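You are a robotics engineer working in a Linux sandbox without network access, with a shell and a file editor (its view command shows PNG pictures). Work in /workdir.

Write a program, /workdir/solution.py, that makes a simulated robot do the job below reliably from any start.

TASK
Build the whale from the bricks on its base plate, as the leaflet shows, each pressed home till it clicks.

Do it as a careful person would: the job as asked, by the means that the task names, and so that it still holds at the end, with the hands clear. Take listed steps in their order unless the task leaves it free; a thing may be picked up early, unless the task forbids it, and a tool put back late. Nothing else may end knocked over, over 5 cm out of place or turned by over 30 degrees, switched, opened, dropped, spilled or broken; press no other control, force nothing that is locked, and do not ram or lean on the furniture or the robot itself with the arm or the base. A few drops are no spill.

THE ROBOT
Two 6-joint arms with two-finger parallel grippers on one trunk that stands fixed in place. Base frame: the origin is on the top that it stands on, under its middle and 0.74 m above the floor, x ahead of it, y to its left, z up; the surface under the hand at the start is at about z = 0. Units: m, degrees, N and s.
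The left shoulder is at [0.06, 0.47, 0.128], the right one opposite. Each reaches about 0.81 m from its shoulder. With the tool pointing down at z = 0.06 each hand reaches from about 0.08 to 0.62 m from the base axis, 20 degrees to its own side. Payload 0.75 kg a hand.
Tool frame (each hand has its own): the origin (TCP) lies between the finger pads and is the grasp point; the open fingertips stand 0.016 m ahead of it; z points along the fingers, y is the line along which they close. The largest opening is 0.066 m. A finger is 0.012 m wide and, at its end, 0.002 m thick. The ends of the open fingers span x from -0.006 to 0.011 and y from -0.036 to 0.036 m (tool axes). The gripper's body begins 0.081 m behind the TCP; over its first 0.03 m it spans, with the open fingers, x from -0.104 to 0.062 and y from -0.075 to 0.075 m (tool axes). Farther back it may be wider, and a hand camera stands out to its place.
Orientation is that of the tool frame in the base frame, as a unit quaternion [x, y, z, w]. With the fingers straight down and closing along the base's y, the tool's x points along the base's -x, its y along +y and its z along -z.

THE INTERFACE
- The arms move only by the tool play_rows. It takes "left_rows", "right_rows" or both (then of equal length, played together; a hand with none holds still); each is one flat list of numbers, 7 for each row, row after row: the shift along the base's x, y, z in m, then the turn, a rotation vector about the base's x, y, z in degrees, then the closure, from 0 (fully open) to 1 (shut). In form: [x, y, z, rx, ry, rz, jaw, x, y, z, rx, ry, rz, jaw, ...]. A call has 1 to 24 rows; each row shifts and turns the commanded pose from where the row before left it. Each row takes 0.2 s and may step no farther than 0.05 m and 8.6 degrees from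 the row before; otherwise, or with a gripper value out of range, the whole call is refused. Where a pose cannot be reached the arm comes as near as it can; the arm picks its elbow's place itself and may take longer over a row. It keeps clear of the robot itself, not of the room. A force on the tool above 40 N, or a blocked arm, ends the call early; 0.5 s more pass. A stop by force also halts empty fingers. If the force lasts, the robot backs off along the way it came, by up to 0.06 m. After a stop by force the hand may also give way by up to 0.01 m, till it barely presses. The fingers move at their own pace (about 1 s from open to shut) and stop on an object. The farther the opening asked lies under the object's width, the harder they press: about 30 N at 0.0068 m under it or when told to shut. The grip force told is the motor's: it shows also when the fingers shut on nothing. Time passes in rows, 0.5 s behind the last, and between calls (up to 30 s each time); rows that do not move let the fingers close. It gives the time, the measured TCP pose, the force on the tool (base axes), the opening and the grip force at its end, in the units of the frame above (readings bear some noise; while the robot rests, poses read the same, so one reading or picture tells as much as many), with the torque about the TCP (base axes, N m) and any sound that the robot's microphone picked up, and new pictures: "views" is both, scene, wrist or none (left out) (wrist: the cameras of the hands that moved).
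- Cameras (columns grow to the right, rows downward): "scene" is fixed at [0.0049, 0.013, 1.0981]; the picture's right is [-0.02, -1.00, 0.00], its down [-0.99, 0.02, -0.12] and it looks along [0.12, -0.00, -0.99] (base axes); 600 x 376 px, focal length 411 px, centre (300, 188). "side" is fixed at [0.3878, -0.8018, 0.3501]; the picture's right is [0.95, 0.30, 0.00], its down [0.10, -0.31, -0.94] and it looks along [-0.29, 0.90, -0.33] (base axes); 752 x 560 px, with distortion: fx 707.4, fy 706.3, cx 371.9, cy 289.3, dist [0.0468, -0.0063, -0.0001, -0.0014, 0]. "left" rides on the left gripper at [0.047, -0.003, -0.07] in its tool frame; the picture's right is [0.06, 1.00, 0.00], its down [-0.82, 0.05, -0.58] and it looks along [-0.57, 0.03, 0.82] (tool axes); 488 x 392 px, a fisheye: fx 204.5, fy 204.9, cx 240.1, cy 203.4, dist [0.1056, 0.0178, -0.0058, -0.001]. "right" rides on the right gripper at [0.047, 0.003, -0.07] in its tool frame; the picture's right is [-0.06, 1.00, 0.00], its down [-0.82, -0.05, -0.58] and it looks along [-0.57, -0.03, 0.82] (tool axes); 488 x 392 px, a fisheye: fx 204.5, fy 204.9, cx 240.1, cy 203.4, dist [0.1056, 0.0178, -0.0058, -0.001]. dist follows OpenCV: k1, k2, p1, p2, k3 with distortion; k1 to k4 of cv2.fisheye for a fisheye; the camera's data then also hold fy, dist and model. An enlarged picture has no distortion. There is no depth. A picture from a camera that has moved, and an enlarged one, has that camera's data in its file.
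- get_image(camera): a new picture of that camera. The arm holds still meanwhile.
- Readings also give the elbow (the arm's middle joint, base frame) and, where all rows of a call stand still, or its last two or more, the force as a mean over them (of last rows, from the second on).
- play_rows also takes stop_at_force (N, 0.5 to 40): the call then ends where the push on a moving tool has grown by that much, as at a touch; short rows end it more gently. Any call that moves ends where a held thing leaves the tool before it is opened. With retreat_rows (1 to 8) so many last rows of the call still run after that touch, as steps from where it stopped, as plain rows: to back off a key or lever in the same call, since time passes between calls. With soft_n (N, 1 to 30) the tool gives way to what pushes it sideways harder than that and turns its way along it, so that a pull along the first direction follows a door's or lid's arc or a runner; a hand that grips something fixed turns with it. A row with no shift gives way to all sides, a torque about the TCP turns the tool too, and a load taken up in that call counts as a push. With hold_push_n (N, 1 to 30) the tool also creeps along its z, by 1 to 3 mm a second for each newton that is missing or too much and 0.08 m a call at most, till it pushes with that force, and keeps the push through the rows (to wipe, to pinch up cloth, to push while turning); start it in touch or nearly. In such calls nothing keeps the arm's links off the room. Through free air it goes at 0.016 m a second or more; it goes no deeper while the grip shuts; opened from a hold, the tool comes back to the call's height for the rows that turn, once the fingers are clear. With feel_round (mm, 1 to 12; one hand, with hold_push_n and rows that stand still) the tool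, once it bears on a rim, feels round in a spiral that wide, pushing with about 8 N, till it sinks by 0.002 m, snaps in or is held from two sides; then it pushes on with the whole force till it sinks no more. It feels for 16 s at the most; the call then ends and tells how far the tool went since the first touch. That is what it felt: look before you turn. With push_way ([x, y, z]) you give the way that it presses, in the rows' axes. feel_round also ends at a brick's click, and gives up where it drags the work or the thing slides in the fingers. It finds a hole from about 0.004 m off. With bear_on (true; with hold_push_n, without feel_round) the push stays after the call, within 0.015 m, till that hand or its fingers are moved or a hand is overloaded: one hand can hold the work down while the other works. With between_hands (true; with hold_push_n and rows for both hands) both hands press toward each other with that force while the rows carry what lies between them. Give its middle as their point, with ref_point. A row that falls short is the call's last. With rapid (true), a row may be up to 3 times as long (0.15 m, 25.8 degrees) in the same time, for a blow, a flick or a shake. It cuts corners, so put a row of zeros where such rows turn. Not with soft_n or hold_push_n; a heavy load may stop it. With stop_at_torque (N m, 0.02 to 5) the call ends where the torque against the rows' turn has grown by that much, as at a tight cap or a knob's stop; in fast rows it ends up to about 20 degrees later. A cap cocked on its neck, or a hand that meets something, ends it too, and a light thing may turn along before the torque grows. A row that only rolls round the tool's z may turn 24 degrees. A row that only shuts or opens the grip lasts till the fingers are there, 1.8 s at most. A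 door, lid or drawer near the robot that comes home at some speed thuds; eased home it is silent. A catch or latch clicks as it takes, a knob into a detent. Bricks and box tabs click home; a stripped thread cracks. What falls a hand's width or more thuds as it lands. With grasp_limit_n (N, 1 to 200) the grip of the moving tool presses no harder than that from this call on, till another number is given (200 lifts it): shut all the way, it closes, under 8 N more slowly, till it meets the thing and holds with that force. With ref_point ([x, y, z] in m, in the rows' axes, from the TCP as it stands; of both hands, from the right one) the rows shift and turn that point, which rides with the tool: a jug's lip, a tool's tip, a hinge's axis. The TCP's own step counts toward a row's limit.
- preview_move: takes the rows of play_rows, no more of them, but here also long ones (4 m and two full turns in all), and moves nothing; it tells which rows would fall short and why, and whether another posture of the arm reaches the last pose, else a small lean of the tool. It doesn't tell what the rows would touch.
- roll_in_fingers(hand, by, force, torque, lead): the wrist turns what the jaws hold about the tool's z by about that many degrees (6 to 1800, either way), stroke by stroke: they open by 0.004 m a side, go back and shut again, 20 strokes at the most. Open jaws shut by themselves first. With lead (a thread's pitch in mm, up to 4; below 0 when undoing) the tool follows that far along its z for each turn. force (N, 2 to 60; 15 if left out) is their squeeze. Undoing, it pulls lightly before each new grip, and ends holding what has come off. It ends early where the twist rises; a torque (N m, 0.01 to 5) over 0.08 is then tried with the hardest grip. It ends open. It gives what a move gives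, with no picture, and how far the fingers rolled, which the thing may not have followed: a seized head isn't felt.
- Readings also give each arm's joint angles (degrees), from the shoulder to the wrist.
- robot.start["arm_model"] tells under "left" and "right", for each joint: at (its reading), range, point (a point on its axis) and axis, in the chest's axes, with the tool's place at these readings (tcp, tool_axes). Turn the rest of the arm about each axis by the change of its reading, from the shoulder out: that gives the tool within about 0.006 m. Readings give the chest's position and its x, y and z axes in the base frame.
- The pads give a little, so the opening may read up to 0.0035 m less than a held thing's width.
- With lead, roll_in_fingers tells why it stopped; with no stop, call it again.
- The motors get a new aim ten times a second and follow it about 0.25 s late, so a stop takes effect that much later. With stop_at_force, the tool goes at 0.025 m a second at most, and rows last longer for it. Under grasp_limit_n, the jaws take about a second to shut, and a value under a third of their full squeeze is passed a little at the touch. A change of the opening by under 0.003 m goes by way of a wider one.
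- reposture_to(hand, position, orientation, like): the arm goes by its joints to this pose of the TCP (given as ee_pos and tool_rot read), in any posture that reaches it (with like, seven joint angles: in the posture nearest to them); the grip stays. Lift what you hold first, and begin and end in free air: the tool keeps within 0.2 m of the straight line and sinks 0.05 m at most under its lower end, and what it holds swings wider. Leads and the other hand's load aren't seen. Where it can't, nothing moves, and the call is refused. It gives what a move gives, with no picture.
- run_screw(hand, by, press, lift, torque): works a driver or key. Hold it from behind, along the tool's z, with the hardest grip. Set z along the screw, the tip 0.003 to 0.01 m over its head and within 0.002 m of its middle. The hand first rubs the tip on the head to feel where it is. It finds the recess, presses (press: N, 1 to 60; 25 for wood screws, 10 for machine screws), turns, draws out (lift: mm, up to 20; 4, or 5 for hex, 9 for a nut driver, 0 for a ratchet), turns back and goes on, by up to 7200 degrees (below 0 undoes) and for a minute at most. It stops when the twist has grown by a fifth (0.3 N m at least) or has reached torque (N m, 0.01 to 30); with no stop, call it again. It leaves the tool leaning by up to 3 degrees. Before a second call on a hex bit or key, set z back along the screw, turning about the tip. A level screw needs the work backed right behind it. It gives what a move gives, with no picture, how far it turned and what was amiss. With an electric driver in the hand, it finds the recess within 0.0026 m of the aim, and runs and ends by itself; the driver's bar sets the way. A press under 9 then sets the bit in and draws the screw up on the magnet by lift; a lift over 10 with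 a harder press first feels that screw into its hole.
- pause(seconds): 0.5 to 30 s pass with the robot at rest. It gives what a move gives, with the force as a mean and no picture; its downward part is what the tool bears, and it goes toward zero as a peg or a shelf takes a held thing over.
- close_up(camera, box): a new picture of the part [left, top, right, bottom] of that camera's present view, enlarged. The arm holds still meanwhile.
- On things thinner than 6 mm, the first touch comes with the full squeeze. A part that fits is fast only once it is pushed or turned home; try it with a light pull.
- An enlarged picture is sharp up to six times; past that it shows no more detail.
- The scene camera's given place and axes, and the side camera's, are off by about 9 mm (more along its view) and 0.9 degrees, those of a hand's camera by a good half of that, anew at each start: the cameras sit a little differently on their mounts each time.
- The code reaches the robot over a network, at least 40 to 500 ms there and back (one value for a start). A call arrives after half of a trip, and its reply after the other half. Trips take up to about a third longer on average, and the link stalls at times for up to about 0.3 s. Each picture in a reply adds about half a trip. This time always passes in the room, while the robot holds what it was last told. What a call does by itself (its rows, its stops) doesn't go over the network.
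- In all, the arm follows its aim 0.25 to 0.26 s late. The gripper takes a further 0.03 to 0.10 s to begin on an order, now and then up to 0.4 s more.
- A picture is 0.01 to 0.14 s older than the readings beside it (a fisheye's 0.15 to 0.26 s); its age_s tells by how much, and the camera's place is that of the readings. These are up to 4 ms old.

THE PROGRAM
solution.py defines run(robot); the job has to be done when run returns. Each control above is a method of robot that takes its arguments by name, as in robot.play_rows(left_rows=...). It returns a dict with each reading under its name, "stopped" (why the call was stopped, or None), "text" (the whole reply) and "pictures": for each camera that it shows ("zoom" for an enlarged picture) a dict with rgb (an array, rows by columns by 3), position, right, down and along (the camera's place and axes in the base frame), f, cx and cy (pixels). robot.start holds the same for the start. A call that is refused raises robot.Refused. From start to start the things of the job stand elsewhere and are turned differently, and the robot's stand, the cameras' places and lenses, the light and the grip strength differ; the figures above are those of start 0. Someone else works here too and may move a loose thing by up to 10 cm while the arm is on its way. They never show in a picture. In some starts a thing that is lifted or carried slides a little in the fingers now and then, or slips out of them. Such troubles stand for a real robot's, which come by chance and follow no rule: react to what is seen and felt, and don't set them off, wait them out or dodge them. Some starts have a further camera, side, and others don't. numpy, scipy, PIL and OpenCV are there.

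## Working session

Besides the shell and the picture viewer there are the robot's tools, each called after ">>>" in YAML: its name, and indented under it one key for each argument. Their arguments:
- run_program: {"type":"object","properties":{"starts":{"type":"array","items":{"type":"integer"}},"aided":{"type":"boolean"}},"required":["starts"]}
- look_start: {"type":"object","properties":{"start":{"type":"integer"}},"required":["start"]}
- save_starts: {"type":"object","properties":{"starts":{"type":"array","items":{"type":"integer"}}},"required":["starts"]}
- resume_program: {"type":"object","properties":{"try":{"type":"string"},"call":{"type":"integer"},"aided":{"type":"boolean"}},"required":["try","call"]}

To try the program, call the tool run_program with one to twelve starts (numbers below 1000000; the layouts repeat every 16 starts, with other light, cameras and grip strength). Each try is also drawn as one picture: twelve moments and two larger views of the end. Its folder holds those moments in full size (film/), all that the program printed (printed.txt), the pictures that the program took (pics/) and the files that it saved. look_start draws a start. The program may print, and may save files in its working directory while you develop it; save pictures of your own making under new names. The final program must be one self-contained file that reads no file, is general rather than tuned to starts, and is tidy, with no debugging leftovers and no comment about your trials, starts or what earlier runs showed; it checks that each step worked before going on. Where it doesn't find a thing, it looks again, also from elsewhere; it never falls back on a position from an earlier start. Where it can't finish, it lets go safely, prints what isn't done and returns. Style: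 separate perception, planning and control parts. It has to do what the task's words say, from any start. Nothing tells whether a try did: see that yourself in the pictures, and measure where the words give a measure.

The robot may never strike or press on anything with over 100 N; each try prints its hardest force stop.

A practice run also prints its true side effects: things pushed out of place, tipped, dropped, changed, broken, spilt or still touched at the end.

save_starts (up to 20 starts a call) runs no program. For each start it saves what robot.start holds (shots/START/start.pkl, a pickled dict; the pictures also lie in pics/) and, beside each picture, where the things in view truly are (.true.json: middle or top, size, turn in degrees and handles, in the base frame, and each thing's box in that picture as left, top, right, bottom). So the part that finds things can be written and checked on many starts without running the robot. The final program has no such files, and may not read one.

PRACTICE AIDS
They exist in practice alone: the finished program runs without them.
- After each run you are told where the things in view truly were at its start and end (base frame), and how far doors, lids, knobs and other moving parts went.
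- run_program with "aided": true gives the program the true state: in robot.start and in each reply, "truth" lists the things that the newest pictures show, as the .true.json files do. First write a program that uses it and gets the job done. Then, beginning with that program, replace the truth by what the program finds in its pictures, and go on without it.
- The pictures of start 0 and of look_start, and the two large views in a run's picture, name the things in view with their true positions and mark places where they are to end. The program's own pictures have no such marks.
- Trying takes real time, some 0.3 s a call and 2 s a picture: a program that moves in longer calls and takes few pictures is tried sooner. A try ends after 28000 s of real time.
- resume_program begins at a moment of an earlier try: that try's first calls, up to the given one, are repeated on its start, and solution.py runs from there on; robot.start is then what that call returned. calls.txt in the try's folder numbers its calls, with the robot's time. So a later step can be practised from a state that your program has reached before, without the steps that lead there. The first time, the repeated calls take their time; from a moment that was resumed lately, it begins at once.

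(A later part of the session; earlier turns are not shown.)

```bash
cd /workdir && cat src/h_build.py
```

```text
# =============================================================================
# Control: the job
# =============================================================================

def surroundings(place, shape, margin):
    """The corners of a box round a part."""
    low, high = np.r_[-shape.half - margin, 0], np.r_[shape.half + margin, shape.height + STUD_H]
    return apply(place, list(itertools.product(*zip(low, high))))


def studs_under(table, step):
    """The studs that the step's part is to grip, in its seat's frame."""
    studs = np.concatenate([apply(inverse(step.seat) @ seat, np.c_[shape.studs, np.full(len(shape.studs), shape.height)])
                            for shape, seat in table.assembly.members])
    return studs[(np.abs(studs) < np.r_[step.kind.shape.half, MM]).all(1)]


def side_step(table, step):
    """A shift in the base plate's frame that keeps the step's part off its neighbour while it comes down."""
    for other in table.built:
        way = step.seat[0, 3] - other.seat[0, 3]
        beside = other.seat[2, 3] + other.kind.shape.height > step.seat[2, 3] + MM
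        lengths = [np.abs(apply(s.seat, s.kind.shape.corners)[:, 0] - s.seat[0, 3]).max() for s in (step, other)]
        if beside and abs(way) < sum(lengths) + 3 * MM:
            return pose((np.sign(way) * 3 * MM, 0, 0))
    return np.eye(4)


class Builder:
    """Builds the whale step by step, checking each move with the cameras."""

    ATTEMPTS = 6
    RELAY_COST = 1.3
    RESTING, ENTERED = STUD_H + 0.1 * MM, STUD_H - 0.5 * MM

    def __init__(self, robot):
        self.robot = robot
        self.arms = {arm.reach: arm for arm in (Arm(robot, "left"), Arm(robot, "right"))}
        self.table = Table()
        self.at_work = None
        self.wanted_room = Planner.LEAST_ROOM

    @property
    def planner(self):
        return Planner(self.table, list(self.arms))

    def persist(self, action, *arguments):
        """Do something, and try again after a setback."""
        for attempt in range(self.ATTEMPTS):
            try:
                if attempt:
                    self.recover()
                return action(*arguments)
            except Setback as setback:
                print("Setback:", setback)
                log("SETBACK", setback)  #DBG
                STATE["setbacks"] += 1  #DBG
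                if STATE["setbacks"] >= STATE["most"]: break  #DBG
        raise Setback("too many setbacks")

    def build(self):
        for arm in self.arms.values():
            self.park(arm)
        self.persist(self.survey)
        self.choose_heading()
        for arm in self.arms.values():
            self.persist(self.calibrate, arm)
        for step in LEAFLET:
            log("==== STEP", len(self.table.built), step.kind.name)  #DBG
            self.wanted_room = Planner.LEAST_ROOM
            self.persist(self.add, step)
            self.table.built.append(step)
            save()  #DBG

    # --- getting about -------------------------------------------------------

    def park(self, arm):
        goal = hand_down(0.3, 1.02 * arm.reach.shoulder[1], 0.2, 0.0)
        if self.at_work is arm:
            self.travel(arm, goal)
            self.at_work = None
        elif np.linalg.norm(difference(goal, arm.tips)[:3]) > 0.03:
            arm.follow([raised(arm.tips, max(0.2 - arm.tips[2, 3], 0)), goal])

    def travel(self, arm, goal):
        if self.at_work not in (None, arm):
            self.park(self.at_work)
        self.at_work = arm
        log("travel", arm.side, show(goal))  #DBG
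        if STATE["clock"] > STATE["until"]: save(); raise SystemExit  #DBG
        arm.follow(self.planner.route(arm.reach, arm.tips, goal, arm.outline()), 0.045)
        if np.linalg.norm(difference(goal, arm.tips)[:3]) > 20 * MM:
            raise Setback("the %s hand did not get where it was sent" % arm.side)

    def recover(self):
        """Get the hand free and empty, and see what lies under it."""
        arm = self.at_work
        if arm is None:
            return
        load, arm.load = arm.load, None
        arm.relax()
        arm.grip((1 - arm.closure) * OPEN_WIDTH)
        if load is not None and arm.grips_a_part:
            arm.load = load
            arm.rise(25 * MM)
            self.measure_grip(arm)
            self.put_down(arm, next(step for step in LEAFLET if step.kind is load), arm.reach)
        else:
            arm.grip(max(arm.opening + 4 * MM, 38 * MM))
            arm.rise(max(LOOSE_TOP + Planner.HOVER - arm.tips[2, 3], 15 * MM))
        self.scan(arm)

    # --- taking stock --------------------------------------------------------

    def overhead_picture(self):
        """The scene camera's picture, with the work area put together from enlarged tiles."""
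        zoom = 4
        data = dict(self.robot.get_image(camera="scene")["pictures"]["scene"])
        whole = Picture(data)
        mosaic = cv2.resize(whole.rgb, None, fx=zoom, fy=zoom, interpolation=cv2.INTER_CUBIC)
        area = np.array([(x, y, 0) for x in np.arange(-0.06, 0.53, 0.02) for y in np.arange(-0.52, 0.6, 0.02)])
        pixels = whole.project(apply(inverse(whole.frame), area))
        size = whole.size // zoom
        for corner in np.unique(pixels[whole.contains(pixels)] // size, axis=0).astype(int) * size:
            box = np.r_[corner, np.minimum(corner + size, whole.size)]
            tile = self.robot.close_up(camera="scene", box=box.tolist())["pictures"]["zoom"]["rgb"]
            piece = mosaic[box[1] * zoom:box[3] * zoom, box[0] * zoom:box[2] * zoom]
            tile = cv2.resize(tile, piece.shape[1::-1])
            piece[:] = np.clip(tile * (piece.mean((0, 1)) / np.maximum(tile.mean((0, 1)), 1)), 0, 255)
        data.update({key: data[key] * zoom for key in ("f", "fy", "cx", "cy") if key in data}, rgb=mosaic)
        return Picture(data)

    def survey(self):
        """Map the table from above, with both arms out of the way."""
        if self.at_work is not None:
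            self.park(self.at_work)
        self.table.see_from_above(self.overhead_picture())
        for arm in self.arms.values():
            if self.table.base is None:
                self.table.see_from_above(Picture(self.robot.get_image(camera=arm.side)["pictures"][arm.side]))
        if self.table.base is None:
            raise Setback("the base plate is not to be seen")

    def choose_heading(self):
        """The bare base plate is alike from both ends: point the whale so that its seats are easiest to reach."""
        options = []
        for _ in range(2):
            self.table.base = self.table.base @ flat_pose(0, 0, 0, np.pi)
            planner = self.planner
            options.append((sum(min(planner.best_seater(step)[0], 20) for step in LEAFLET), self.table.base))
        self.table.base = min(options, key=lambda option: option[0])[1]
        log("heading", [o[0] for o in options], show(self.table.base))  #DBG

    def calibrate(self, arm):
        """Find the fingers against the plain board, then the joints' offsets from two looks at the base plate."""
        side, best = np.sign(arm.reach.shoulder[1]), 0.0
        for along, turn in ((0.3, 0), (0.2, 15), (0.26, -15)):
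            self.travel(arm, hand_down(*apply(self.table.board, (-side * along, -0.02, 0.1)), (turn - side * 90) * DEG))
            mount, score = arm.find_own_fingers()
            if score > best:
                arm.mount, best = mount, score
            if best > 0.9:
                break
        if best < 0.6:
            raise Setback("the %s camera does not show its fingers" % arm.side)
        arm.set_opening(OPEN_WIDTH)
        track = object()
        for turn in (-25 * DEG, 25 * DEG):
            yaw = arm.reach.bearing(self.table.base[:3, 3]) + turn
            at = np.r_[self.table.base[:2, 3] - 0.02 * np.array([np.cos(yaw), np.sin(yaw)]), 0.1]
            self.travel(arm, hand_down(*arm.reach.towards(at, 40 * MM), yaw))
            picture = arm.look(surroundings(self.table.base, BASE_PLATE.shape, 60 * MM))
            fit = self.table.see_base(picture, arm.covers(2 * MM))
            if fit is None:
                self.survey()
                raise Setback("the base plate is not where it was")
            base = arm.learn_from(fit, track, Board.FLOOR)
            picture.frame = arm.camera
            log("calib %.2f" % fit.score, show(base), arm.calibration.offsets / DEG)  #DBG
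            self.table.see_from_hand(picture, arm.covers(2 * MM), base[:3, 3], 0.17, fit)

    def scan(self, arm, radius=0.13):
        """Map what lies round the hand; returns what was seen, nearest first."""
        picture = arm.look()
        middle = arm.tips[:3, 3]
        sightings = self.table.see_from_hand(picture, arm.covers(2 * MM), middle, radius)
        for part in sightings:
            part.inspected = part.whole and part.distance(middle) < 0.06
        return sightings

    def search(self, kind):
        """Look for a missing part from above, then with the hands, first where the overhead camera sees least."""
        self.survey()
        lookouts = []
        for reach, (x, y) in itertools.product(self.arms, ((0.07, 0.24), (0.24, 0.44), (0.13, 0.07), (0.24, 0.26),
                                                           (0.38, 0.42), (0.36, 0.22), (0.28, 0.05))):
            point = np.array([x, y * np.sign(reach.shoulder[1]), 0.13])
            near = np.linalg.norm(self.table.overview.points[..., :2] - point[:2], axis=2) < 0.09
            lookouts.append((self.table.overview.bare[near].mean(), reach, point))
        for _, reach, point in sorted(lookouts, key=lambda lookout: lookout[0]):
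            if self.table.candidates(kind):
                return
            views = [hand_down(*point, yaw) for yaw in np.arange(-180, 180, 45) * DEG]
            planner = self.planner
            self.arms[reach].set_opening(OPEN_WIDTH)
            self.travel(self.arms[reach], min(views, key=lambda tips: planner.strain(reach, tips)))
            self.scan(self.arms[reach], 0.17)
        if not self.table.candidates(kind):
            raise Setback("no %s is to be found" % kind.name)

    # --- fetching a part -----------------------------------------------------

    def add(self, step):
        """Fetch the step's part and seat it; the other arm brings it nearer if need be."""
        for relays in range(4):
            arm, part, grasp, direct = self.find(step, self.RELAY_COST * 4 ** relays)
            self.take(arm, part, grasp)
            if direct:
                return self.seat(arm, step)
            self.put_down(arm, step, self.planner.best_seater(step)[1])
        raise Setback("the %s can't be brought to its seat" % step.kind.name)

    def find(self, step, relay_cost):
        """Bring a hand over a part of the step's kind and make sure of it. Returns how to take it."""
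        table, arm = self.table, None
        for _ in range(10):
            if not table.candidates(step.kind):
                self.search(step.kind)
                arm = None
            part, planner = table.candidates(step.kind)[0], self.planner
            if arm is not None and part.inspected and part.distance(arm.tips[:3, 3]) < 0.06:
                plan = planner.fetching(step, part, [arm.reach], relay_cost, self.wanted_room)
                if plan is not None:
                    log("plan", arm.side, "open", plan[1].opening, "centred", plan[1].plain, "direct", plan[2])  #DBG
                    return arm, part, plan[1], plan[2]
            plan = None
            if part.known and part.kind.shape.columns == step.kind.shape.columns:
                plan = planner.fetching(step, part, list(self.arms), relay_cost, self.wanted_room)
            if plan is None:
                reach, tips = planner.viewpoint(part.pose[:3, 3], list(self.arms))
            else:
                reach, tips = plan[0], table.standing(part.pose) @ plan[1].tips
                tips[2, 3] = LOOSE_TOP + Planner.HOVER
            arm = self.arms[reach]
            arm.set_opening(OPEN_WIDTH if plan is None else 50 * MM)
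            self.travel(arm, raised(tips, max(Obstacles(assembly_boxes(table)).lift_over(
                apply(tips, arm.outline()), 8 * MM) + HEADROOM, 0)))
            self.scan(arm)
            table.forget(part)
        raise Setback("no %s can be taken" % step.kind.name)

    def take(self, arm, part, grasp):
        kind, place = part.kind, upright(part.pose)
        goal = place @ grasp.tips
        over = raised(goal, place[2, 3] + kind.shape.height + STUD_H + 8 * MM - goal[2, 3])
        level = raised(goal, arm.tips[2, 3] - goal[2, 3])
        arm.set_opening(grasp.opening)
        if abs(wrap(hand_yaw(goal) - hand_yaw(arm.tips))) > 20 * DEG:
            self.travel(arm, level)
        arm.follow([level, over], 15 * MM)

        picture = arm.look(surroundings(place, kind.shape, 8 * MM))
        fit = fit_standing(picture, kind.body, place, kind.shape.height, 7 * MM, np.arange(-6, 7, 3) * DEG,
                           cover(*arm.covers()), cell=0.6 * MM)
        shot("take", picture, (kind.body, fit))  #DBG
        log("take %.2f" % fit.score, show(difference(arm.camera @ fit.pose, place)), arm.calibration.offsets / DEG)  #DBG
        if fit.score < FAIR_FIT:
            raise Setback("the %s is no longer where it was" % kind.name)
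        place = upright(arm.learn_from(fit, floor=floor_at(self.table.board, place[:3, 3])))
        goal = place @ grasp.tips
        arm.follow([raised(goal, arm.tips[2, 3] - goal[2, 3]), goal], 8 * MM)
        for _ in range(3):
            miss = difference(goal, arm.tips)
            if np.linalg.norm(miss[:2]) < 2 * MM and abs(miss[2]) < (0.9 * MM if kind.shape.height < BRICK_H else 2 * MM):
                break
            arm.trim(goal)
        if arm.tips[2, 3] - goal[2, 3] > 2.5 * MM:
            self.wanted_room += 1.5 * MM
            raise Setback("the fingers don't get down beside the %s" % kind.name)

        arm.grip(0.0)
        log("grip %.1f" % (arm.opening / MM), show(difference(goal, arm.tips)))  #DBG
        if not arm.grips_a_part:
            raise Setback("the fingers missed the %s" % kind.name)
        arm.load, arm.held = kind, inverse(arm.tips) @ place
        arm.held[1, 3] = 0.0
        self.table.forget(part)
        arm.rise(22 * MM)
        self.measure_grip(arm)

    def measure_grip(self, arm, picture=None):
        """See how the part sits in the fingers; it may have slid."""
        kind, expected = arm.load, inverse(arm.mount) @ arm.held
        if picture is None:
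            picture = arm.look(surroundings(arm.tips @ arm.held, kind.shape, 8 * MM))
        hidden = cover(*arm.covers()[:1])
        spread = information_of(8 * MM, 5 * DEG)
        fit = fit_edges(picture, kind.body, expected, spread, hidden)
        if fit.score < 0.6:
            found = search_edges(picture, kind.body, expected, kind.shape.height, 12 * MM, np.arange(-9, 10, 3) * DEG,
                                 (-4 * MM, 0, 4 * MM), hidden)
            fit = max([fit] + [fit_edges(picture, kind.body, place, spread, hidden) for _, place in found],
                      key=lambda item: item.score)
        shot("held", picture, (kind.body, fit))  #DBG
        log("  held %.2f" % fit.score, "slid", show(difference(arm.mount @ fit.pose, arm.held)), "at", (arm.mount @ fit.pose)[:3, 3] / MM)  #DBG
        if fit.score < FAIR_FIT - 0.07:
            raise Setback("the %s is not to be seen in the fingers" % kind.name)
        arm.held = arm.mount @ fit.pose

    def put_down(self, arm, step, taker):
        """Lay the held part where the arm with the reach `taker` can take it again."""
        kind = arm.load
        place = self.planner.free_spot(step, inverse(arm.held), arm.reach, taker, arm.tips[:3, 3])
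        if place is None:
            raise Setback("there is no room to put the %s down" % kind.name)
        log("put down", show(place))  #DBG
        self.travel(arm, raised(place, LOOSE_TOP + HEADROOM - place[2, 3]) @ inverse(arm.held))
        self.measure_grip(arm)
        goal = place @ inverse(arm.held)
        arm.follow([raised(goal, arm.tips[2, 3] - goal[2, 3]), raised(goal, 3 * MM)], 10 * MM)
        arm.press(2.0, max(arm.tips[2, 3] - goal[2, 3], 0))
        self.table.note(kind, arm.tips @ arm.held)
        self.let_go(arm, 44 * MM)

    def let_go(self, arm, opening):
        arm.load = None
        arm.relax()
        arm.grip(opening)
        arm.rise(26 * MM)

    # --- seating a part ------------------------------------------------------

    def hover(self, arm, step):
        """Bring the held part over its seat. Returns the seat, as turned for this grip, and the base plate's pose."""
        table = self.table
        for _ in range(3):
            cost, seat = self.planner.seating(arm.reach, step, inverse(arm.held))
            if cost == np.inf:
                raise Setback("the seat of the %s is out of reach" % step.kind.name)
            expected = table.base
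            goal = expected @ seat @ inverse(arm.held)
            lift = Obstacles(assembly_boxes(table)).lift_over(apply(goal, arm.outline()), 20 * MM)
            self.travel(arm, raised(goal, max(lift + HEADROOM, 20 * MM)))
            picture = arm.look(surroundings(expected, BASE_PLATE.shape, 15 * MM))
            self.measure_grip(arm, picture)
            fit = table.see_base(picture, arm.covers())
            if fit is None:
                raise Setback("the base plate is not where it was")
            base = arm.learn_from(fit, floor=Board.FLOOR)
            table.register([(BASE_PLATE, base)])
            log("hover %.2f" % fit.score, show(difference(base, expected)), arm.calibration.offsets / DEG)  #DBG
            if np.linalg.norm(difference(base @ seat, expected @ seat)[:2]) < 20 * MM:
                return seat, base
        raise Setback("the base plate keeps moving")

    def measure_base(self, arm, picture, base, covers):
        """The base plate's pose, from a picture that shows it close to `base`."""
        assembly, hidden = self.table.assembly, cover(*covers)
        fit = fit_edges(picture, assembly, inverse(picture.frame) @ base, information_of(8 * MM, 3 * DEG), hidden)
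        if fit.score < 0.55:
            fit = max(fit, fit_assembly(picture, assembly, base, 7 * MM, np.arange(-2, 3, 2) * DEG, hidden),
                      key=lambda item: item.score)
        shot("seat", picture, (assembly, fit))  #DBG
        log("  base %.2f" % fit.score, "moved", show(difference(picture.frame @ fit.pose, base)))  #DBG
        if fit.score < FAIR_FIT:
            raise Setback("the base plate is not where it was")
        self.table.base = self.table.standing(picture.frame @ fit.pose)
        return picture.frame @ fit.pose

    def seat(self, arm, step):
        """Set the part lightly on the studs till it is seen to lie right, then press it home and check it."""
        shape = step.kind.shape
        seat, base = self.hover(arm, step)
        studs = len(studs_under(self.table, step))
        arm.clicked, presses, just_pressed = False, 0, False
        for _ in range(20):
            lies = inverse(base @ seat) @ arm.tips @ arm.held
            feet = np.c_[shape.outline, np.zeros(len(shape.outline))] * 0.75
            aside, height = np.linalg.norm((apply(lies, feet) - feet)[:, :2], axis=1).max(), lies[2, 3]
            log("lies", show(difference(lies, np.eye(4))), "aside %.2f" % (aside / MM))  #DBG
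            rest = base @ seat @ pose((0, 0, self.RESTING)) @ inverse(arm.held)
            entered = height < self.ENTERED and aside < 2 * MM
            if entered and (arm.clicked or presses == 2):
                break
            if entered or (aside < 0.6 * MM and height < self.RESTING + 0.6 * MM and not just_pressed):
                arm.press(33 if entered and just_pressed else min(7 + 2.8 * studs, 30), max(height, 0))
                presses, just_pressed = presses + entered, True
                if arm.clicked:
                    break
            elif height < 12 * MM and tilt_of(inverse(rest) @ arm.tips_at(arm.trimmed(rest, arm.joints))) < 1.6 * DEG:
                arm.hop(rest, 3.0)
                just_pressed = False
            else:
                self.come_close(arm, rest, base @ side_step(self.table, step) @ inverse(base))
                just_pressed = False
            picture = arm.look(surroundings(base @ seat, shape, 22 * MM))
            self.measure_grip(arm, picture)
            base = self.measure_base(arm, picture, base, arm.covers())
        else:
            raise Setback("the %s does not find its studs" % step.kind.name)
        self.let_go(arm, 37 * MM)
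        self.make_sure(arm, step, base)

    def come_close(self, arm, rest, aside):
        """Go to just above `rest`, shifted aside, and leaning so that the wrist's last step sets the hand upright."""
        goal = arm.tips_at(arm.trimmed(raised(aside @ rest, 3.5 * MM), arm.joints_for(rest, arm.joints)))
        clear = raised(arm.tips, max(goal[2, 3] + 3 * MM - arm.tips[2, 3], 0))
        arm.follow([clear, raised(goal, clear[2, 3] - goal[2, 3]), goal], 8 * MM)

    def make_sure(self, arm, step, base):
        """See that the part is down on its seat; if it is not, push it home with the shut fingertips."""
        kind = step.kind
        for pushes in range(3):
            picture = arm.look(surroundings(base @ step.seat, kind.shape, 22 * MM))
            covers = arm.covers()
            others = covers + [(self.table.assembly, inverse(picture.frame) @ base, -0.3 * MM)]
            fit = fit_standing(picture, kind.body, base @ step.seat, kind.shape.height, 5 * MM, (0.0,), cover(*others))
            shot("sure", picture, (kind.body, fit))  #DBG
            base = self.measure_base(arm, picture, base, covers + [(kind.body, fit.pose, 0.7 * MM)])
            lies = inverse(base @ step.seat) @ picture.frame @ fit.pose
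            log("SURE %.2f" % fit.score, show(difference(lies, np.eye(4))), "click", arm.clicked)  #DBG
            if fit.score < FAIR_FIT - 0.07 or np.linalg.norm(lies[:2, 3]) > 3 * MM:
                break
            if lies[2, 3] < (1.5 * MM if arm.clicked else 0.5 * MM * pushes):
                return
            middle = studs_under(self.table, step).mean(0) - (6 * MM * (kind.shape.form == "slope"), 0, 0)
            top = hand_down(*apply(base @ step.seat, middle + (0, 0, kind.shape.height + lies[2, 3])), hand_yaw(arm.tips))
            arm.grip(0.0)
            arm.follow([raised(top, arm.tips[2, 3] - top[2, 3]), raised(top, STUD_H + 3 * MM)], 8 * MM)
            arm.hop(top, 3.0)
            arm.press(28 + 3 * pushes, max(lies[2, 3], 0))
            arm.relax()
            arm.rise(18 * MM)
            arm.grip(44 * MM)
        raise Setback("the %s is not seated" % kind.name)

    def finish(self):
        """Put down what is still held and take the hand away."""
        arm = self.at_work
        if arm is not None:
            if arm.load is not None:
                self.persist(self.recover)
            self.park(arm)


def run(robot):
    builder = Builder(robot)
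    for stage in (builder.build, builder.finish):
        try:
            stage()
        except (Setback, robot.Refused) as trouble:
            print("Stopped:", trouble)
        finally:  #DBG
            save()  #DBG
    left = [step.kind.name for step in LEAFLET[len(builder.table.built):]]
    print("Not placed: " + ", ".join(left) if left else "The whale is built.")
    print("clock", STATE["clock"])  #DBG
```

>>> run_program:
  starts: [32,33,34,35,38,39,40,41,43,44,46,47]

```text
start 32: the program crashed; ended at 73 s after 27 calls; force stops 0; side effects: none; picture: runs/019_start32/film.png
truly, at the start (base frame, m): light green base plate middle [0.243, 0.08, 0.013], turned -110.0 degrees; white two-by-four brick middle [0.048, 0.12, 0.012], turned -106.0 degrees; white two-by-three brick middle [0.362, 0.142, 0.02], turned 29.0 degrees; grey two-by-six building plate middle [0.086, -0.153, 0.005], turned -95.0 degrees; red two-by-two building plate middle [0.339, -0.309, 0.013], turned -118.0 degrees; blue two-by-four building plate middle [-0.009, 0.251, 0.005], turned -97.0 degrees; blue two-by-four brick middle [0.364, -0.056, 0.02], turned 171.0 degrees; blue two-by-two sloped brick middle [0.227, 0.47, 0.012], turned -90.0 degrees; blue two-by-two brick middle [0.184, -0.264, 0.02], turned -56.0 degrees; grey two-by-four building plate middle [0.218, 0.29, 0.013], turned -92.0 degrees; blue two-by-two sloped brick middle [0.374, 0.296, 0.02], turned -88.0 degrees; light blue round brick middle [0.062, 0.198, 0.012], turned -91.0 degrees; white round plate middle [0.118, -0.012, 0.005], turned 130.0 degrees; building board middle [0.285, 0.02, 0.007], turned -90.0 degrees; whale leaflet middle [0.557, 0.018, 0.133], turned -89.0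 degrees
truly, at the end (base frame, m): light green base plate middle [0.243, 0.08, 0.013], turned -110.0 degrees; white two-by-four brick middle [0.048, 0.12, 0.012], turned -106.0 degrees; white two-by-three brick middle [0.362, 0.142, 0.02], turned 29.0 degrees; grey two-by-six building plate middle [0.086, -0.153, 0.005], turned -95.0 degrees; red two-by-two building plate middle [0.339, -0.309, 0.013], turned -118.0 degrees; blue two-by-four building plate middle [-0.009, 0.251, 0.005], turned -97.0 degrees; blue two-by-four brick middle [0.364, -0.056, 0.02], turned 171.0 degrees; blue two-by-two sloped brick middle [0.227, 0.47, 0.012], turned -90.0 degrees; blue two-by-two brick middle [0.184, -0.264, 0.02], turned -56.0 degrees; grey two-by-four building plate middle [0.218, 0.29, 0.013], turned -92.0 degrees; blue two-by-two sloped brick middle [0.374, 0.296, 0.02], turned -88.0 degrees; light blue round brick middle [0.062, 0.198, 0.012], turned -91.0 degrees; white round plate middle [0.118, -0.012, 0.005], turned 130.0 degrees
Traceback (most recent call last):
  File "solution.py", line 2013, in run
    arm.set_opening(.066);b.travel(arm,t)
                          ~~~~~~~~^^^^^^^
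  File "solution.py", line 1607, in travel
    raise Setback("the %s hand did not get where it was sent" % arm.side)
<run_path>.Setback: the left hand did not get where it was sent

start 33: the program ran to its end; ended at 162 s after 60 calls; force stops 0; side effects: none; picture: runs/019_start33/film.png
truly, at the start (base frame, m): light green base plate middle [0.318, -0.104, 0.013], turned -91.0 degrees; white two-by-four brick middle [0.108, 0.148, 0.012], turned 64.0 degrees; white two-by-three brick middle [0.382, 0.014, 0.02], turned 175.0 degrees; grey two-by-six building plate middle [0.245, -0.34, 0.013], turned -85.0 degrees; red two-by-two building plate middle [0.354, -0.247, 0.013], turned 113.0 degrees; blue two-by-four building plate middle [0.434, 0.115, 0.013], turned 111.0 degrees; blue two-by-four brick middle [0.423, -0.198, 0.02], turned 162.0 degrees; blue two-by-two sloped brick middle [0.321, 0.011, 0.02], turned 176.0 degrees; blue two-by-two brick middle [0.18, -0.046, 0.012], turned 81.0 degrees; grey two-by-four building plate middle [0.376, 0.25, 0.013], turned -5.0 degrees; blue two-by-two sloped brick middle [0.229, -0.204, 0.02], turned 103.0 degrees; light blue round brick middle [0.147, 0.327, 0.012], turned -168.0 degrees; white round plate middle [0.121, -0.288, 0.005], turned -135.0 degrees; building board middle [0.335, -0.1, 0.007], turned -90.0 degrees; whale leaflet middle [0.598, -0.076, 0.133], turned -92.0 degrees
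truly, at the end (base frame, m): light green base plate middle [0.318, -0.104, 0.013], turned -91.0 degrees; white two-by-four brick middle [0.108, 0.148, 0.012], turned 64.0 degrees; white two-by-three brick middle [0.382, 0.014, 0.02], turned 175.0 degrees; grey two-by-six building plate middle [0.245, -0.34, 0.013], turned -85.0 degrees; red two-by-two building plate middle [0.354, -0.247, 0.013], turned 113.0 degrees; blue two-by-four building plate middle [0.434, 0.115, 0.013], turned 111.0 degrees; blue two-by-four brick middle [0.423, -0.198, 0.02], turned 162.0 degrees; blue two-by-two sloped brick middle [0.321, 0.011, 0.02], turned 176.0 degrees; blue two-by-two brick middle [0.18, -0.046, 0.012], turned 81.0 degrees; grey two-by-four building plate middle [0.376, 0.25, 0.013], turned -5.0 degrees; blue two-by-two sloped brick middle [0.229, -0.204, 0.02], turned 103.0 degrees; light blue round brick middle [0.147, 0.327, 0.012], turned -168.0 degrees; white round plate middle [0.121, -0.288, 0.005], turned -135.0 degrees; building board middle [0.335, -0.1, 0.007], turned -90.0 degrees; whale leaflet middle [0.598, -0.076, 0.133], turned -92.0 degrees

start 34: the program ran to its end; ended at 140 s after 60 calls; force stops 0; side effects: none; picture: runs/019_start34/film.png
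truly, at the start (base frame, m): light green base plate middle [0.304, 0.008, 0.013], turned 175.0 degrees; white two-by-four brick middle [0.121, 0.157, 0.012], turned 130.0 degrees; white two-by-three brick middle [0.358, 0.122, 0.02], turned 169.0 degrees; grey two-by-six building plate middle [0.14, -0.087, 0.005], turned -146.0 degrees; red two-by-two building plate middle [0.18, 0.003, 0.005], turned -161.0 degrees; blue two-by-four building plate middle [0.363, 0.479, 0.005], turned 8.0 degrees; blue two-by-four brick middle [0.093, -0.245, 0.012], turned -120.0 degrees; blue two-by-two sloped brick middle [0.169, 0.373, 0.012], turned -115.0 degrees; blue two-by-two brick middle [0.317, -0.313, 0.02], turned 30.0 degrees; grey two-by-four building plate middle [0.268, 0.155, 0.013], turned -154.0 degrees; blue two-by-two sloped brick middle [0.405, 0.371, 0.02], turned -152.0 degrees; light blue round brick middle [0.414, 0.186, 0.02], turned -172.0 degrees; white round plate middle [0.405, -0.291, 0.013], turned 135.0 degrees; building board middle [0.335, 0.02, 0.007], turned -90.0 degrees; whale leaflet middle [0.599, 0.012, 0.133], turned -92.0 degrees
truly, at the end (base frame, m): light green base plate middle [0.304, 0.008, 0.013], turned 175.0 degrees; white two-by-four brick middle [0.121, 0.157, 0.012], turned 130.0 degrees; white two-by-three brick middle [0.358, 0.122, 0.02], turned 169.0 degrees; grey two-by-six building plate middle [0.14, -0.087, 0.005], turned -146.0 degrees; red two-by-two building plate middle [0.18, 0.003, 0.005], turned -161.0 degrees; blue two-by-four building plate middle [0.363, 0.479, 0.005], turned 8.0 degrees; blue two-by-four brick middle [0.093, -0.245, 0.012], turned -120.0 degrees; blue two-by-two sloped brick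 middle [0.169, 0.373, 0.012], turned -115.0 degrees; blue two-by-two brick middle [0.317, -0.313, 0.02], turned 30.0 degrees; grey two-by-four building plate middle [0.268, 0.155, 0.013], turned -154.0 degrees; blue two-by-two sloped brick middle [0.405, 0.371, 0.02], turned -152.0 degrees; light blue round brick middle [0.414, 0.186, 0.02], turned -172.0 degrees; white round plate middle [0.405, -0.291, 0.013], turned 135.0 degrees; building board middle [0.335, 0.02, 0.007], turned -90.0 degrees; whale leaflet middle [0.599, 0.012, 0.133], turned -92.0 degrees

start 35: the program ran to its end; ended at 134 s after 58 calls; force stops 0; side effects: none; picture: runs/019_start35/film.png
truly, at the start (base frame, m): light green base plate middle [0.281, 0.034, 0.013], turned 165.0 degrees; white two-by-four brick middle [0.331, 0.247, 0.02], turned -128.0 degrees; white two-by-three brick middle [0.217, 0.252, 0.02], turned -81.0 degrees; grey two-by-six building plate middle [0.192, -0.204, 0.013], turned -83.0 degrees; red two-by-two building plate middle [0.202, -0.107, 0.013], turned -108.0 degrees; blue two-by-four building plate middle [0.275, 0.167, 0.013], turned -26.0 degrees; blue two-by-four brick middle [0.302, -0.084, 0.02], turned -81.0 degrees; blue two-by-two sloped brick middle [0.393, 0.339, 0.02], turned 162.0 degrees; blue two-by-two brick middle [0.342, 0.147, 0.02], turned 3.0 degrees; grey two-by-four building plate middle [-0.005, 0.174, 0.005], turned 119.0 degrees; blue two-by-two sloped brick middle [0.223, 0.535, 0.012], turned -113.0 degrees; light blue round brick middle [0.193, 0.188, 0.02], turned -98.0 degrees; white round plate middle [0.365, -0.23, 0.013], turned -63.0 degrees; building board middle [0.285, 0.07, 0.007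], turned -90.0 degrees; whale leaflet middle [0.546, 0.051, 0.133], turned -91.0 degrees
truly, at the end (base frame, m): light green base plate middle [0.281, 0.034, 0.013], turned 165.0 degrees; white two-by-four brick middle [0.331, 0.247, 0.02], turned -128.0 degrees; white two-by-three brick middle [0.217, 0.252, 0.02], turned -81.0 degrees; grey two-by-six building plate middle [0.192, -0.204, 0.013], turned -83.0 degrees; red two-by-two building plate middle [0.202, -0.107, 0.013], turned -108.0 degrees; blue two-by-four building plate middle [0.275, 0.167, 0.013], turned -26.0 degrees; blue two-by-four brick middle [0.302, -0.084, 0.02], turned -81.0 degrees; blue two-by-two sloped brick middle [0.393, 0.339, 0.02], turned 162.0 degrees; blue two-by-two brick middle [0.342, 0.147, 0.02], turned 3.0 degrees; grey two-by-four building plate middle [-0.005, 0.174, 0.005], turned 119.0 degrees; blue two-by-two sloped brick middle [0.223, 0.535, 0.012], turned -113.0 degrees; light blue round brick middle [0.193, 0.188, 0.02], turned -98.0 degrees; white round plate middle [0.365, -0.23, 0.013], turned -63.0 degrees; building board middle [0.285, 0.07, 0.007], turned -90.0 degrees; whale leaflet middle [0.546, 0.051, 0.133], turned -91.0 degrees

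start 38: the program ran to its end; ended at 155 s after 60 calls; force stops 0; side effects: none; picture: runs/019_start38/film.png
truly, at the start (base frame, m): light green base plate middle [0.3, -0.035, 0.013], turned -132.0 degrees; white two-by-four brick middle [0.391, 0.239, 0.02], turned 85.0 degrees; white two-by-three brick middle [0.333, 0.336, 0.02], turned 39.0 degrees; grey two-by-six building plate middle [0.325, -0.334, 0.013], turned -66.0 degrees; red two-by-two building plate middle [0.113, 0.018, 0.005], turned 35.0 degrees; blue two-by-four building plate middle [0.18, 0.051, 0.013], turned -91.0 degrees; blue two-by-four brick middle [0.179, -0.347, 0.02], turned -95.0 degrees; blue two-by-two sloped brick middle [0.254, 0.437, 0.012], turned 4.0 degrees; blue two-by-two brick middle [0.253, -0.196, 0.02], turned 25.0 degrees; grey two-by-four building plate middle [0.338, 0.156, 0.013], turned 61.0 degrees; blue two-by-two sloped brick middle [0.026, 0.232, 0.012], turned -47.0 degrees; light blue round brick middle [0.035, 0.075, 0.012], turned -90.0 degrees; white round plate middle [0.38, -0.211, 0.013], turned 83.0 degrees; building board middle [0.285, -0.03, 0.007], turned -90.0 degrees; whale leaflet middle [0.546, -0.033, 0.133], turned -92.0 degrees
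truly, at the end (base frame, m): light green base plate middle [0.3, -0.035, 0.013], turned -132.0 degrees; white two-by-four brick middle [0.391, 0.239, 0.02], turned 85.0 degrees; white two-by-three brick middle [0.333, 0.336, 0.02], turned 39.0 degrees; grey two-by-six building plate middle [0.325, -0.334, 0.013], turned -66.0 degrees; red two-by-two building plate middle [0.113, 0.018, 0.005], turned 35.0 degrees; blue two-by-four building plate middle [0.18, 0.051, 0.013], turned -91.0 degrees; blue two-by-four brick middle [0.179, -0.347, 0.02], turned -95.0 degrees; blue two-by-two sloped brick middle [0.254, 0.437, 0.012], turned 4.0 degrees; blue two-by-two brick middle [0.253, -0.196, 0.02], turned 25.0 degrees; grey two-by-four building plate middle [0.338, 0.156, 0.013], turned 61.0 degrees; blue two-by-two sloped brick middle [0.026, 0.232, 0.012], turned -47.0 degrees; light blue round brick middle [0.035, 0.075, 0.012], turned -90.0 degrees; white round plate middle [0.38, -0.211, 0.013], turned 83.0 degrees; building board middle [0.285, -0.03, 0.007], turned -90.0 degrees

start 39: the program crashed; ended at 141 s after 56 calls; force stops 0; side effects: none; picture: runs/019_start39/film.png
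truly, at the start (base frame, m): light green base plate middle [0.309, -0.037, 0.013], turned 103.0 degrees; white two-by-four brick middle [0.341, 0.301, 0.02], turned 31.0 degrees; white two-by-three brick middle [0.431, 0.136, 0.02], turned 72.0 degrees; grey two-by-six building plate middle [0.4, -0.283, 0.013], turned 158.0 degrees; red two-by-two building plate middle [0.178, 0.078, 0.005], turned 94.0 degrees; blue two-by-four building plate middle [0.254, 0.105, 0.013], turned -139.0 degrees; blue two-by-four brick middle [0.438, -0.173, 0.02], turned 73.0 degrees; blue two-by-two sloped brick middle [0.375, 0.49, 0.012], turned 42.0 degrees; blue two-by-two brick middle [0.092, -0.106, 0.012], turned -175.0 degrees; grey two-by-four building plate middle [0.027, 0.155, 0.005], turned -143.0 degrees; blue two-by-two sloped brick middle [0.142, 0.209, 0.012], turned -59.0 degrees; light blue round brick middle [0.32, 0.181, 0.02], turned 54.0 degrees; white round plate middle [0.222, -0.326, 0.013], turned 162.0 degrees
truly, at the end (base frame, m): light green base plate middle [0.309, -0.037, 0.013], turned 103.0 degrees; white two-by-four brick middle [0.341, 0.301, 0.02], turned 31.0 degrees; white two-by-three brick middle [0.431, 0.136, 0.02], turned 72.0 degrees; grey two-by-six building plate middle [0.4, -0.283, 0.013], turned 158.0 degrees; red two-by-two building plate middle [0.178, 0.078, 0.005], turned 94.0 degrees; blue two-by-four building plate middle [0.254, 0.105, 0.013], turned -139.0 degrees; blue two-by-four brick middle [0.438, -0.173, 0.02], turned 73.0 degrees; blue two-by-two sloped brick middle [0.375, 0.49, 0.012], turned 42.0 degrees; blue two-by-two brick middle [0.092, -0.106, 0.012], turned -175.0 degrees; grey two-by-four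 building plate middle [0.027, 0.155, 0.005], turned -143.0 degrees; blue two-by-two sloped brick middle [0.142, 0.209, 0.012], turned -59.0 degrees; light blue round brick middle [0.32, 0.181, 0.02], turned 54.0 degrees; white round plate middle [0.222, -0.326, 0.013], turned 162.0 degrees
Traceback (most recent call last):
  File "solution.py", line 2013, in run
    arm.set_opening(.066);b.travel(arm,t)
                          ~~~~~~~~^^^^^^^
  File "solution.py", line 1607, in travel
    raise Setback("the %s hand did not get where it was sent" % arm.side)
<run_path>.Setback: the right hand did not get where it was sent

start 40: the program ran to its end; ended at 145 s after 59 calls; force stops 0; side effects: none; picture: runs/019_start40/film.png
truly, at the start (base frame, m): light green base plate middle [0.273, -0.027, 0.013], turned -103.0 degrees; white two-by-four brick middle [0.354, 0.139, 0.02], turned 173.0 degrees; white two-by-three brick middle [0.155, 0.104, 0.012], turned -118.0 degrees; grey two-by-six building plate middle [0.393, -0.27, 0.013], turned 67.0 degrees; red two-by-two building plate middle [0.412, -0.09, 0.013], turned 180.0 degrees; blue two-by-four building plate middle [0.38, 0.476, 0.005], turned 10.0 degrees; blue two-by-four brick middle [0.421, -0.171, 0.02], turned -28.0 degrees; blue two-by-two sloped brick middle [0.206, 0.465, 0.012], turned -179.0 degrees; blue two-by-two brick middle [0.259, -0.297, 0.02], turned -134.0 degrees; grey two-by-four building plate middle [0.406, 0.24, 0.013], turned -112.0 degrees; blue two-by-two sloped brick middle [0.239, 0.141, 0.02], turned 66.0 degrees; light blue round brick middle [0.145, 0.205, 0.012], turned 96.0 degrees; white round plate middle [0.406, -0.038, 0.013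], turned 76.0 degrees; building board middle [0.335, 0.02, 0.007], turned -90.0 degrees; whale leaflet middle [0.612, 0.049, 0.133], turned -90.0 degrees
truly, at the end (base frame, m): light green base plate middle [0.273, -0.027, 0.013], turned -103.0 degrees; white two-by-four brick middle [0.354, 0.139, 0.02], turned 173.0 degrees; white two-by-three brick middle [0.155, 0.104, 0.012], turned -118.0 degrees; grey two-by-six building plate middle [0.393, -0.27, 0.013], turned 67.0 degrees; red two-by-two building plate middle [0.412, -0.09, 0.013], turned 180.0 degrees; blue two-by-four building plate middle [0.38, 0.476, 0.005], turned 10.0 degrees; blue two-by-four brick middle [0.421, -0.171, 0.02], turned -28.0 degrees; blue two-by-two sloped brick middle [0.206, 0.465, 0.012], turned -179.0 degrees; blue two-by-two brick middle [0.259, -0.297, 0.02], turned -134.0 degrees; grey two-by-four building plate middle [0.406, 0.24, 0.013], turned -112.0 degrees; blue two-by-two sloped brick middle [0.239, 0.141, 0.02], turned 66.0 degrees; light blue round brick middle [0.145, 0.205, 0.012], turned 96.0 degrees; white round plate middle [0.406, -0.038, 0.013], turned 76.0 degrees; building board middle [0.335, 0.02, 0.007], turned -90.0 degrees; whale leaflet middle [0.612, 0.049, 0.133], turned -90.0 degrees

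start 41: the program ran to its end; ended at 151 s after 60 calls; force stops 0; side effects: none; picture: runs/019_start41/film.png
truly, at the start (base frame, m): light green base plate middle [0.368, 0.058, 0.013], turned -29.0 degrees; white two-by-four brick middle [0.239, 0.484, 0.012], turned 5.0 degrees; white two-by-three brick middle [0.234, 0.244, 0.02], turned 155.0 degrees; grey two-by-six building plate middle [0.404, -0.185, 0.013], turned 12.0 degrees; red two-by-two building plate middle [0.423, -0.109, 0.013], turned -21.0 degrees; blue two-by-four building plate middle [0.488, 0.469, 0.005], turned -167.0 degrees; blue two-by-four brick middle [0.31, -0.102, 0.02], turned -20.0 degrees; blue two-by-two sloped brick middle [0.403, 0.371, 0.02], turned -48.0 degrees; blue two-by-two brick middle [0.358, -0.335, 0.02], turned 13.0 degrees; grey two-by-four building plate middle [0.32, 0.361, 0.013], turned 143.0 degrees; blue two-by-two sloped brick middle [0.116, 0.162, 0.012], turned -23.0 degrees; light blue round brick middle [0.406, 0.207, 0.02], turned 35.0 degrees; white round plate middle [0.088, -0.125, 0.005], turned -87.0 degrees; building board middle [0.335, 0.02, 0.007], turned -90.0 degrees; whale leaflet middle [0.608, 0.043, 0.133], turned -92.0 degrees
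truly, at the end (base frame, m): light green base plate middle [0.368, 0.058, 0.013], turned -29.0 degrees; white two-by-four brick middle [0.239, 0.484, 0.012], turned 5.0 degrees; white two-by-three brick middle [0.234, 0.244, 0.02], turned 155.0 degrees; grey two-by-six building plate middle [0.404, -0.185, 0.013], turned 12.0 degrees; red two-by-two building plate middle [0.423, -0.109, 0.013], turned -21.0 degrees; blue two-by-four building plate middle [0.488, 0.469, 0.005], turned -167.0 degrees; blue two-by-four brick middle [0.31, -0.102, 0.02], turned -20.0 degrees; blue two-by-two sloped brick middle [0.403, 0.371, 0.02], turned -48.0 degrees; blue two-by-two brick middle [0.358, -0.335, 0.02], turned 13.0 degrees; grey two-by-four building plate middle [0.32, 0.361, 0.013], turned 143.0 degrees; blue two-by-two sloped brick middle [0.116, 0.162, 0.012], turned -23.0 degrees; light blue round brick middle [0.406, 0.207, 0.02], turned 35.0 degrees; white round plate middle [0.088, -0.125, 0.005], turned -87.0 degrees; building board middle [0.335, 0.02, 0.007], turned -90.0 degrees

start 43: the program ran to its end; ended at 135 s after 61 calls; force stops 0; side effects: none; picture: runs/019_start43/film.png
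truly, at the start (base frame, m): light green base plate middle [0.373, -0.017, 0.013], turned 81.0 degrees; white two-by-four brick middle [0.227, 0.176, 0.02], turned -87.0 degrees; white two-by-three brick middle [0.085, 0.117, 0.012], turned -47.0 degrees; grey two-by-six building plate middle [0.15, -0.149, 0.005], turned 145.0 degrees; red two-by-two building plate middle [0.259, 0.089, 0.013], turned 172.0 degrees; blue two-by-four building plate middle [0.215, 0.495, 0.005], turned -110.0 degrees; blue two-by-four brick middle [0.142, -0.036, 0.012], turned -22.0 degrees; blue two-by-two sloped brick middle [0.428, 0.491, 0.012], turned 25.0 degrees; blue two-by-two brick middle [0.344, -0.333, 0.02], turned -139.0 degrees; grey two-by-four building plate middle [0.319, 0.368, 0.013], turned -105.0 degrees; blue two-by-two sloped brick middle [0.299, 0.269, 0.02], turned 97.0 degrees; light blue round brick middle [0.391, 0.147, 0.02], turned 121.0 degrees; white round plate middle [0.386, -0.24, 0.013], turned -52.0 degrees; building board middle [0.335, 0.02, 0.007], turned -90.0 degrees; whale leaflet middle [0.603, 0.027, 0.133], turned -87.0 degrees
truly, at the end (base frame, m): light green base plate middle [0.373, -0.017, 0.013], turned 81.0 degrees; white two-by-four brick middle [0.227, 0.176, 0.02], turned -87.0 degrees; white two-by-three brick middle [0.085, 0.117, 0.012], turned -47.0 degrees; grey two-by-six building plate middle [0.15, -0.149, 0.005], turned 145.0 degrees; red two-by-two building plate middle [0.259, 0.089, 0.013], turned 172.0 degrees; blue two-by-four building plate middle [0.215, 0.495, 0.005], turned -110.0 degrees; blue two-by-four brick middle [0.142, -0.036, 0.012], turned -22.0 degrees; blue two-by-two sloped brick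 middle [0.428, 0.491, 0.012], turned 25.0 degrees; blue two-by-two brick middle [0.344, -0.333, 0.02], turned -139.0 degrees; grey two-by-four building plate middle [0.319, 0.368, 0.013], turned -105.0 degrees; blue two-by-two sloped brick middle [0.299, 0.269, 0.02], turned 97.0 degrees; light blue round brick middle [0.391, 0.147, 0.02], turned 121.0 degrees; white round plate middle [0.386, -0.24, 0.013], turned -52.0 degrees; building board middle [0.335, 0.02, 0.007], turned -90.0 degrees; whale leaflet middle [0.603, 0.027, 0.133], turned -87.0 degrees

start 44: the program ran to its end; ended at 130 s after 55 calls; force stops 0; side effects: none; picture: runs/019_start44/film.png
truly, at the start (base frame, m): light green base plate middle [0.356, 0.009, 0.013], turned -84.0 degrees; white two-by-four brick middle [0.348, 0.184, 0.02], turned -51.0 degrees; white two-by-three brick middle [0.241, 0.358, 0.02], turned -108.0 degrees; grey two-by-six building plate middle [0.161, 0.004, 0.005], turned 74.0 degrees; red two-by-two building plate middle [0.128, 0.118, 0.005], turned 36.0 degrees; blue two-by-four building plate middle [0.26, 0.282, 0.013], turned -78.0 degrees; blue two-by-four brick middle [0.45, -0.11, 0.02], turned 77.0 degrees; blue two-by-two sloped brick middle [0.363, 0.428, 0.02], turned 69.0 degrees; blue two-by-two brick middle [0.425, -0.188, 0.02], turned 85.0 degrees; grey two-by-four building plate middle [0.07, 0.23, 0.005], turned 41.0 degrees; blue two-by-two sloped brick middle [0.153, 0.19, 0.012], turned -68.0 degrees; light blue round brick middle [0.417, 0.223, 0.02], turned 134.0 degrees; white round plate middle [0.213, -0.165, 0.015], turned 41.0 degrees; building board middle [0.342, 0.054, 0.007], turned -89.0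 degrees; whale leaflet middle [0.612, 0.09, 0.133], turned -87.0 degrees
truly, at the end (base frame, m): light green base plate middle [0.356, 0.009, 0.013], turned -84.0 degrees; white two-by-four brick middle [0.348, 0.184, 0.02], turned -51.0 degrees; white two-by-three brick middle [0.241, 0.358, 0.02], turned -108.0 degrees; grey two-by-six building plate middle [0.161, 0.004, 0.005], turned 74.0 degrees; red two-by-two building plate middle [0.128, 0.118, 0.005], turned 36.0 degrees; blue two-by-four building plate middle [0.26, 0.282, 0.013], turned -78.0 degrees; blue two-by-four brick middle [0.45, -0.11, 0.02], turned 77.0 degrees; blue two-by-two sloped brick middle [0.363, 0.428, 0.02], turned 69.0 degrees; blue two-by-two brick middle [0.425, -0.188, 0.02], turned 85.0 degrees; grey two-by-four building plate middle [0.07, 0.23, 0.005], turned 41.0 degrees; blue two-by-two sloped brick middle [0.153, 0.19, 0.012], turned -68.0 degrees; light blue round brick middle [0.417, 0.223, 0.02], turned 134.0 degrees; white round plate middle [0.213, -0.165, 0.015], turned 41.0 degrees; building board middle [0.342, 0.054, 0.007], turned -89.0 degrees; whale leaflet middle [0.612, 0.09, 0.133], turned -87.0 degrees

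start 46: the program ran to its end; ended at 163 s after 64 calls; force stops 0; side effects: none; picture: runs/019_start46/film.png
truly, at the start (base frame, m): light green base plate middle [0.4, -0.047, 0.013], turned 94.0 degrees; white two-by-four brick middle [0.325, 0.157, 0.02], turned 8.0 degrees; white two-by-three brick middle [0.067, 0.148, 0.012], turned -121.0 degrees; grey two-by-six building plate middle [0.409, -0.246, 0.013], turned -113.0 degrees; red two-by-two building plate middle [0.351, -0.344, 0.013], turned -36.0 degrees; blue two-by-four building plate middle [0.432, 0.095, 0.013], turned 117.0 degrees; blue two-by-four brick middle [0.231, -0.243, 0.02], turned 105.0 degrees; blue two-by-two sloped brick middle [0.42, 0.183, 0.02], turned -69.0 degrees; blue two-by-two brick middle [0.169, 0.033, 0.012], turned 91.0 degrees; grey two-by-four building plate middle [0.144, 0.26, 0.005], turned 54.0 degrees; blue two-by-two sloped brick middle [0.243, -0.024, 0.02], turned 140.0 degrees; light blue round brick middle [0.329, 0.475, 0.012], turned 22.0 degrees; white round plate middle [0.312, -0.155, 0.013], turned 53.0 degrees; building board middle [0.335, 0.02, 0.007], turned -90.0 degrees; whale leaflet middle [0.606, 0.044, 0.133], turned -89.0 degrees
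truly, at the end (base frame, m): light green base plate middle [0.4, -0.047, 0.013], turned 94.0 degrees; white two-by-four brick middle [0.325, 0.157, 0.02], turned 8.0 degrees; white two-by-three brick middle [0.067, 0.148, 0.012], turned -121.0 degrees; grey two-by-six building plate middle [0.409, -0.246, 0.013], turned -113.0 degrees; red two-by-two building plate middle [0.351, -0.344, 0.013], turned -36.0 degrees; blue two-by-four building plate middle [0.432, 0.095, 0.013], turned 117.0 degrees; blue two-by-four brick middle [0.231, -0.243, 0.02], turned 105.0 degrees; blue two-by-two sloped brick middle [0.42, 0.183, 0.02], turned -69.0 degrees; blue two-by-two brick middle [0.169, 0.033, 0.012], turned 91.0 degrees; grey two-by-four building plate middle [0.144, 0.26, 0.005], turned 54.0 degrees; blue two-by-two sloped brick middle [0.243, -0.024, 0.02], turned 140.0 degrees; light blue round brick middle [0.329, 0.475, 0.012], turned 22.0 degrees; white round plate middle [0.312, -0.155, 0.013], turned 53.0 degrees

start 47: the program ran to its end; ended at 169 s after 59 calls; force stops 0; side effects: none; picture: runs/019_start47/film.png
truly, at the start (base frame, m): light green base plate middle [0.273, 0.112, 0.013], turned -98.0 degrees; white two-by-four brick middle [0.364, 0.24, 0.02], turned 175.0 degrees; white two-by-three brick middle [0.394, 0.104, 0.02], turned 86.0 degrees; grey two-by-six building plate middle [0.264, -0.211, 0.013], turned 12.0 degrees; red two-by-two building plate middle [0.175, -0.097, 0.013], turned -54.0 degrees; blue two-by-four building plate middle [0.032, 0.169, 0.005], turned 117.0 degrees; blue two-by-four brick middle [0.18, -0.005, 0.02], turned 91.0 degrees; blue two-by-two sloped brick middle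 [0.326, 0.554, 0.012], turned 57.0 degrees; blue two-by-two brick middle [0.231, -0.288, 0.02], turned 36.0 degrees; grey two-by-four building plate middle [0.239, 0.244, 0.013], turned 17.0 degrees; blue two-by-two sloped brick middle [0.312, -0.054, 0.02], turned -27.0 degrees; light blue round brick middle [0.183, 0.316, 0.02], turned -168.0 degrees; white round plate middle [0.24, -0.042, 0.013], turned -178.0 degrees; building board middle [0.284, 0.069, 0.007], turned -90.0 degrees; whale leaflet middle [0.539, 0.068, 0.133], turned -91.0 degrees
truly, at the end (base frame, m): light green base plate middle [0.273, 0.112, 0.013], turned -98.0 degrees; white two-by-four brick middle [0.364, 0.24, 0.02], turned 175.0 degrees; white two-by-three brick middle [0.394, 0.104, 0.02], turned 86.0 degrees; grey two-by-six building plate middle [0.264, -0.211, 0.013], turned 12.0 degrees; red two-by-two building plate middle [0.175, -0.097, 0.013], turned -54.0 degrees; blue two-by-four building plate middle [0.032, 0.169, 0.005], turned 117.0 degrees; blue two-by-four brick middle [0.18, -0.005, 0.02], turned 91.0 degrees; blue two-by-two sloped brick middle [0.326, 0.554, 0.012], turned 57.0 degrees; blue two-by-two brick middle [0.231, -0.288, 0.02], turned 36.0 degrees; grey two-by-four building plate middle [0.239, 0.244, 0.013], turned 17.0 degrees; blue two-by-two sloped brick middle [0.312, -0.054, 0.02], turned -27.0 degrees; light blue round brick middle [0.183, 0.316, 0.02], turned -168.0 degrees; white round plate middle [0.24, -0.042, 0.013], turned -178.0 degrees; building board middle [0.284, 0.069, 0.007], turned -90.0 degrees; whale leaflet middle [0.539, 0.068, 0.133], turned -91.0 degrees
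```

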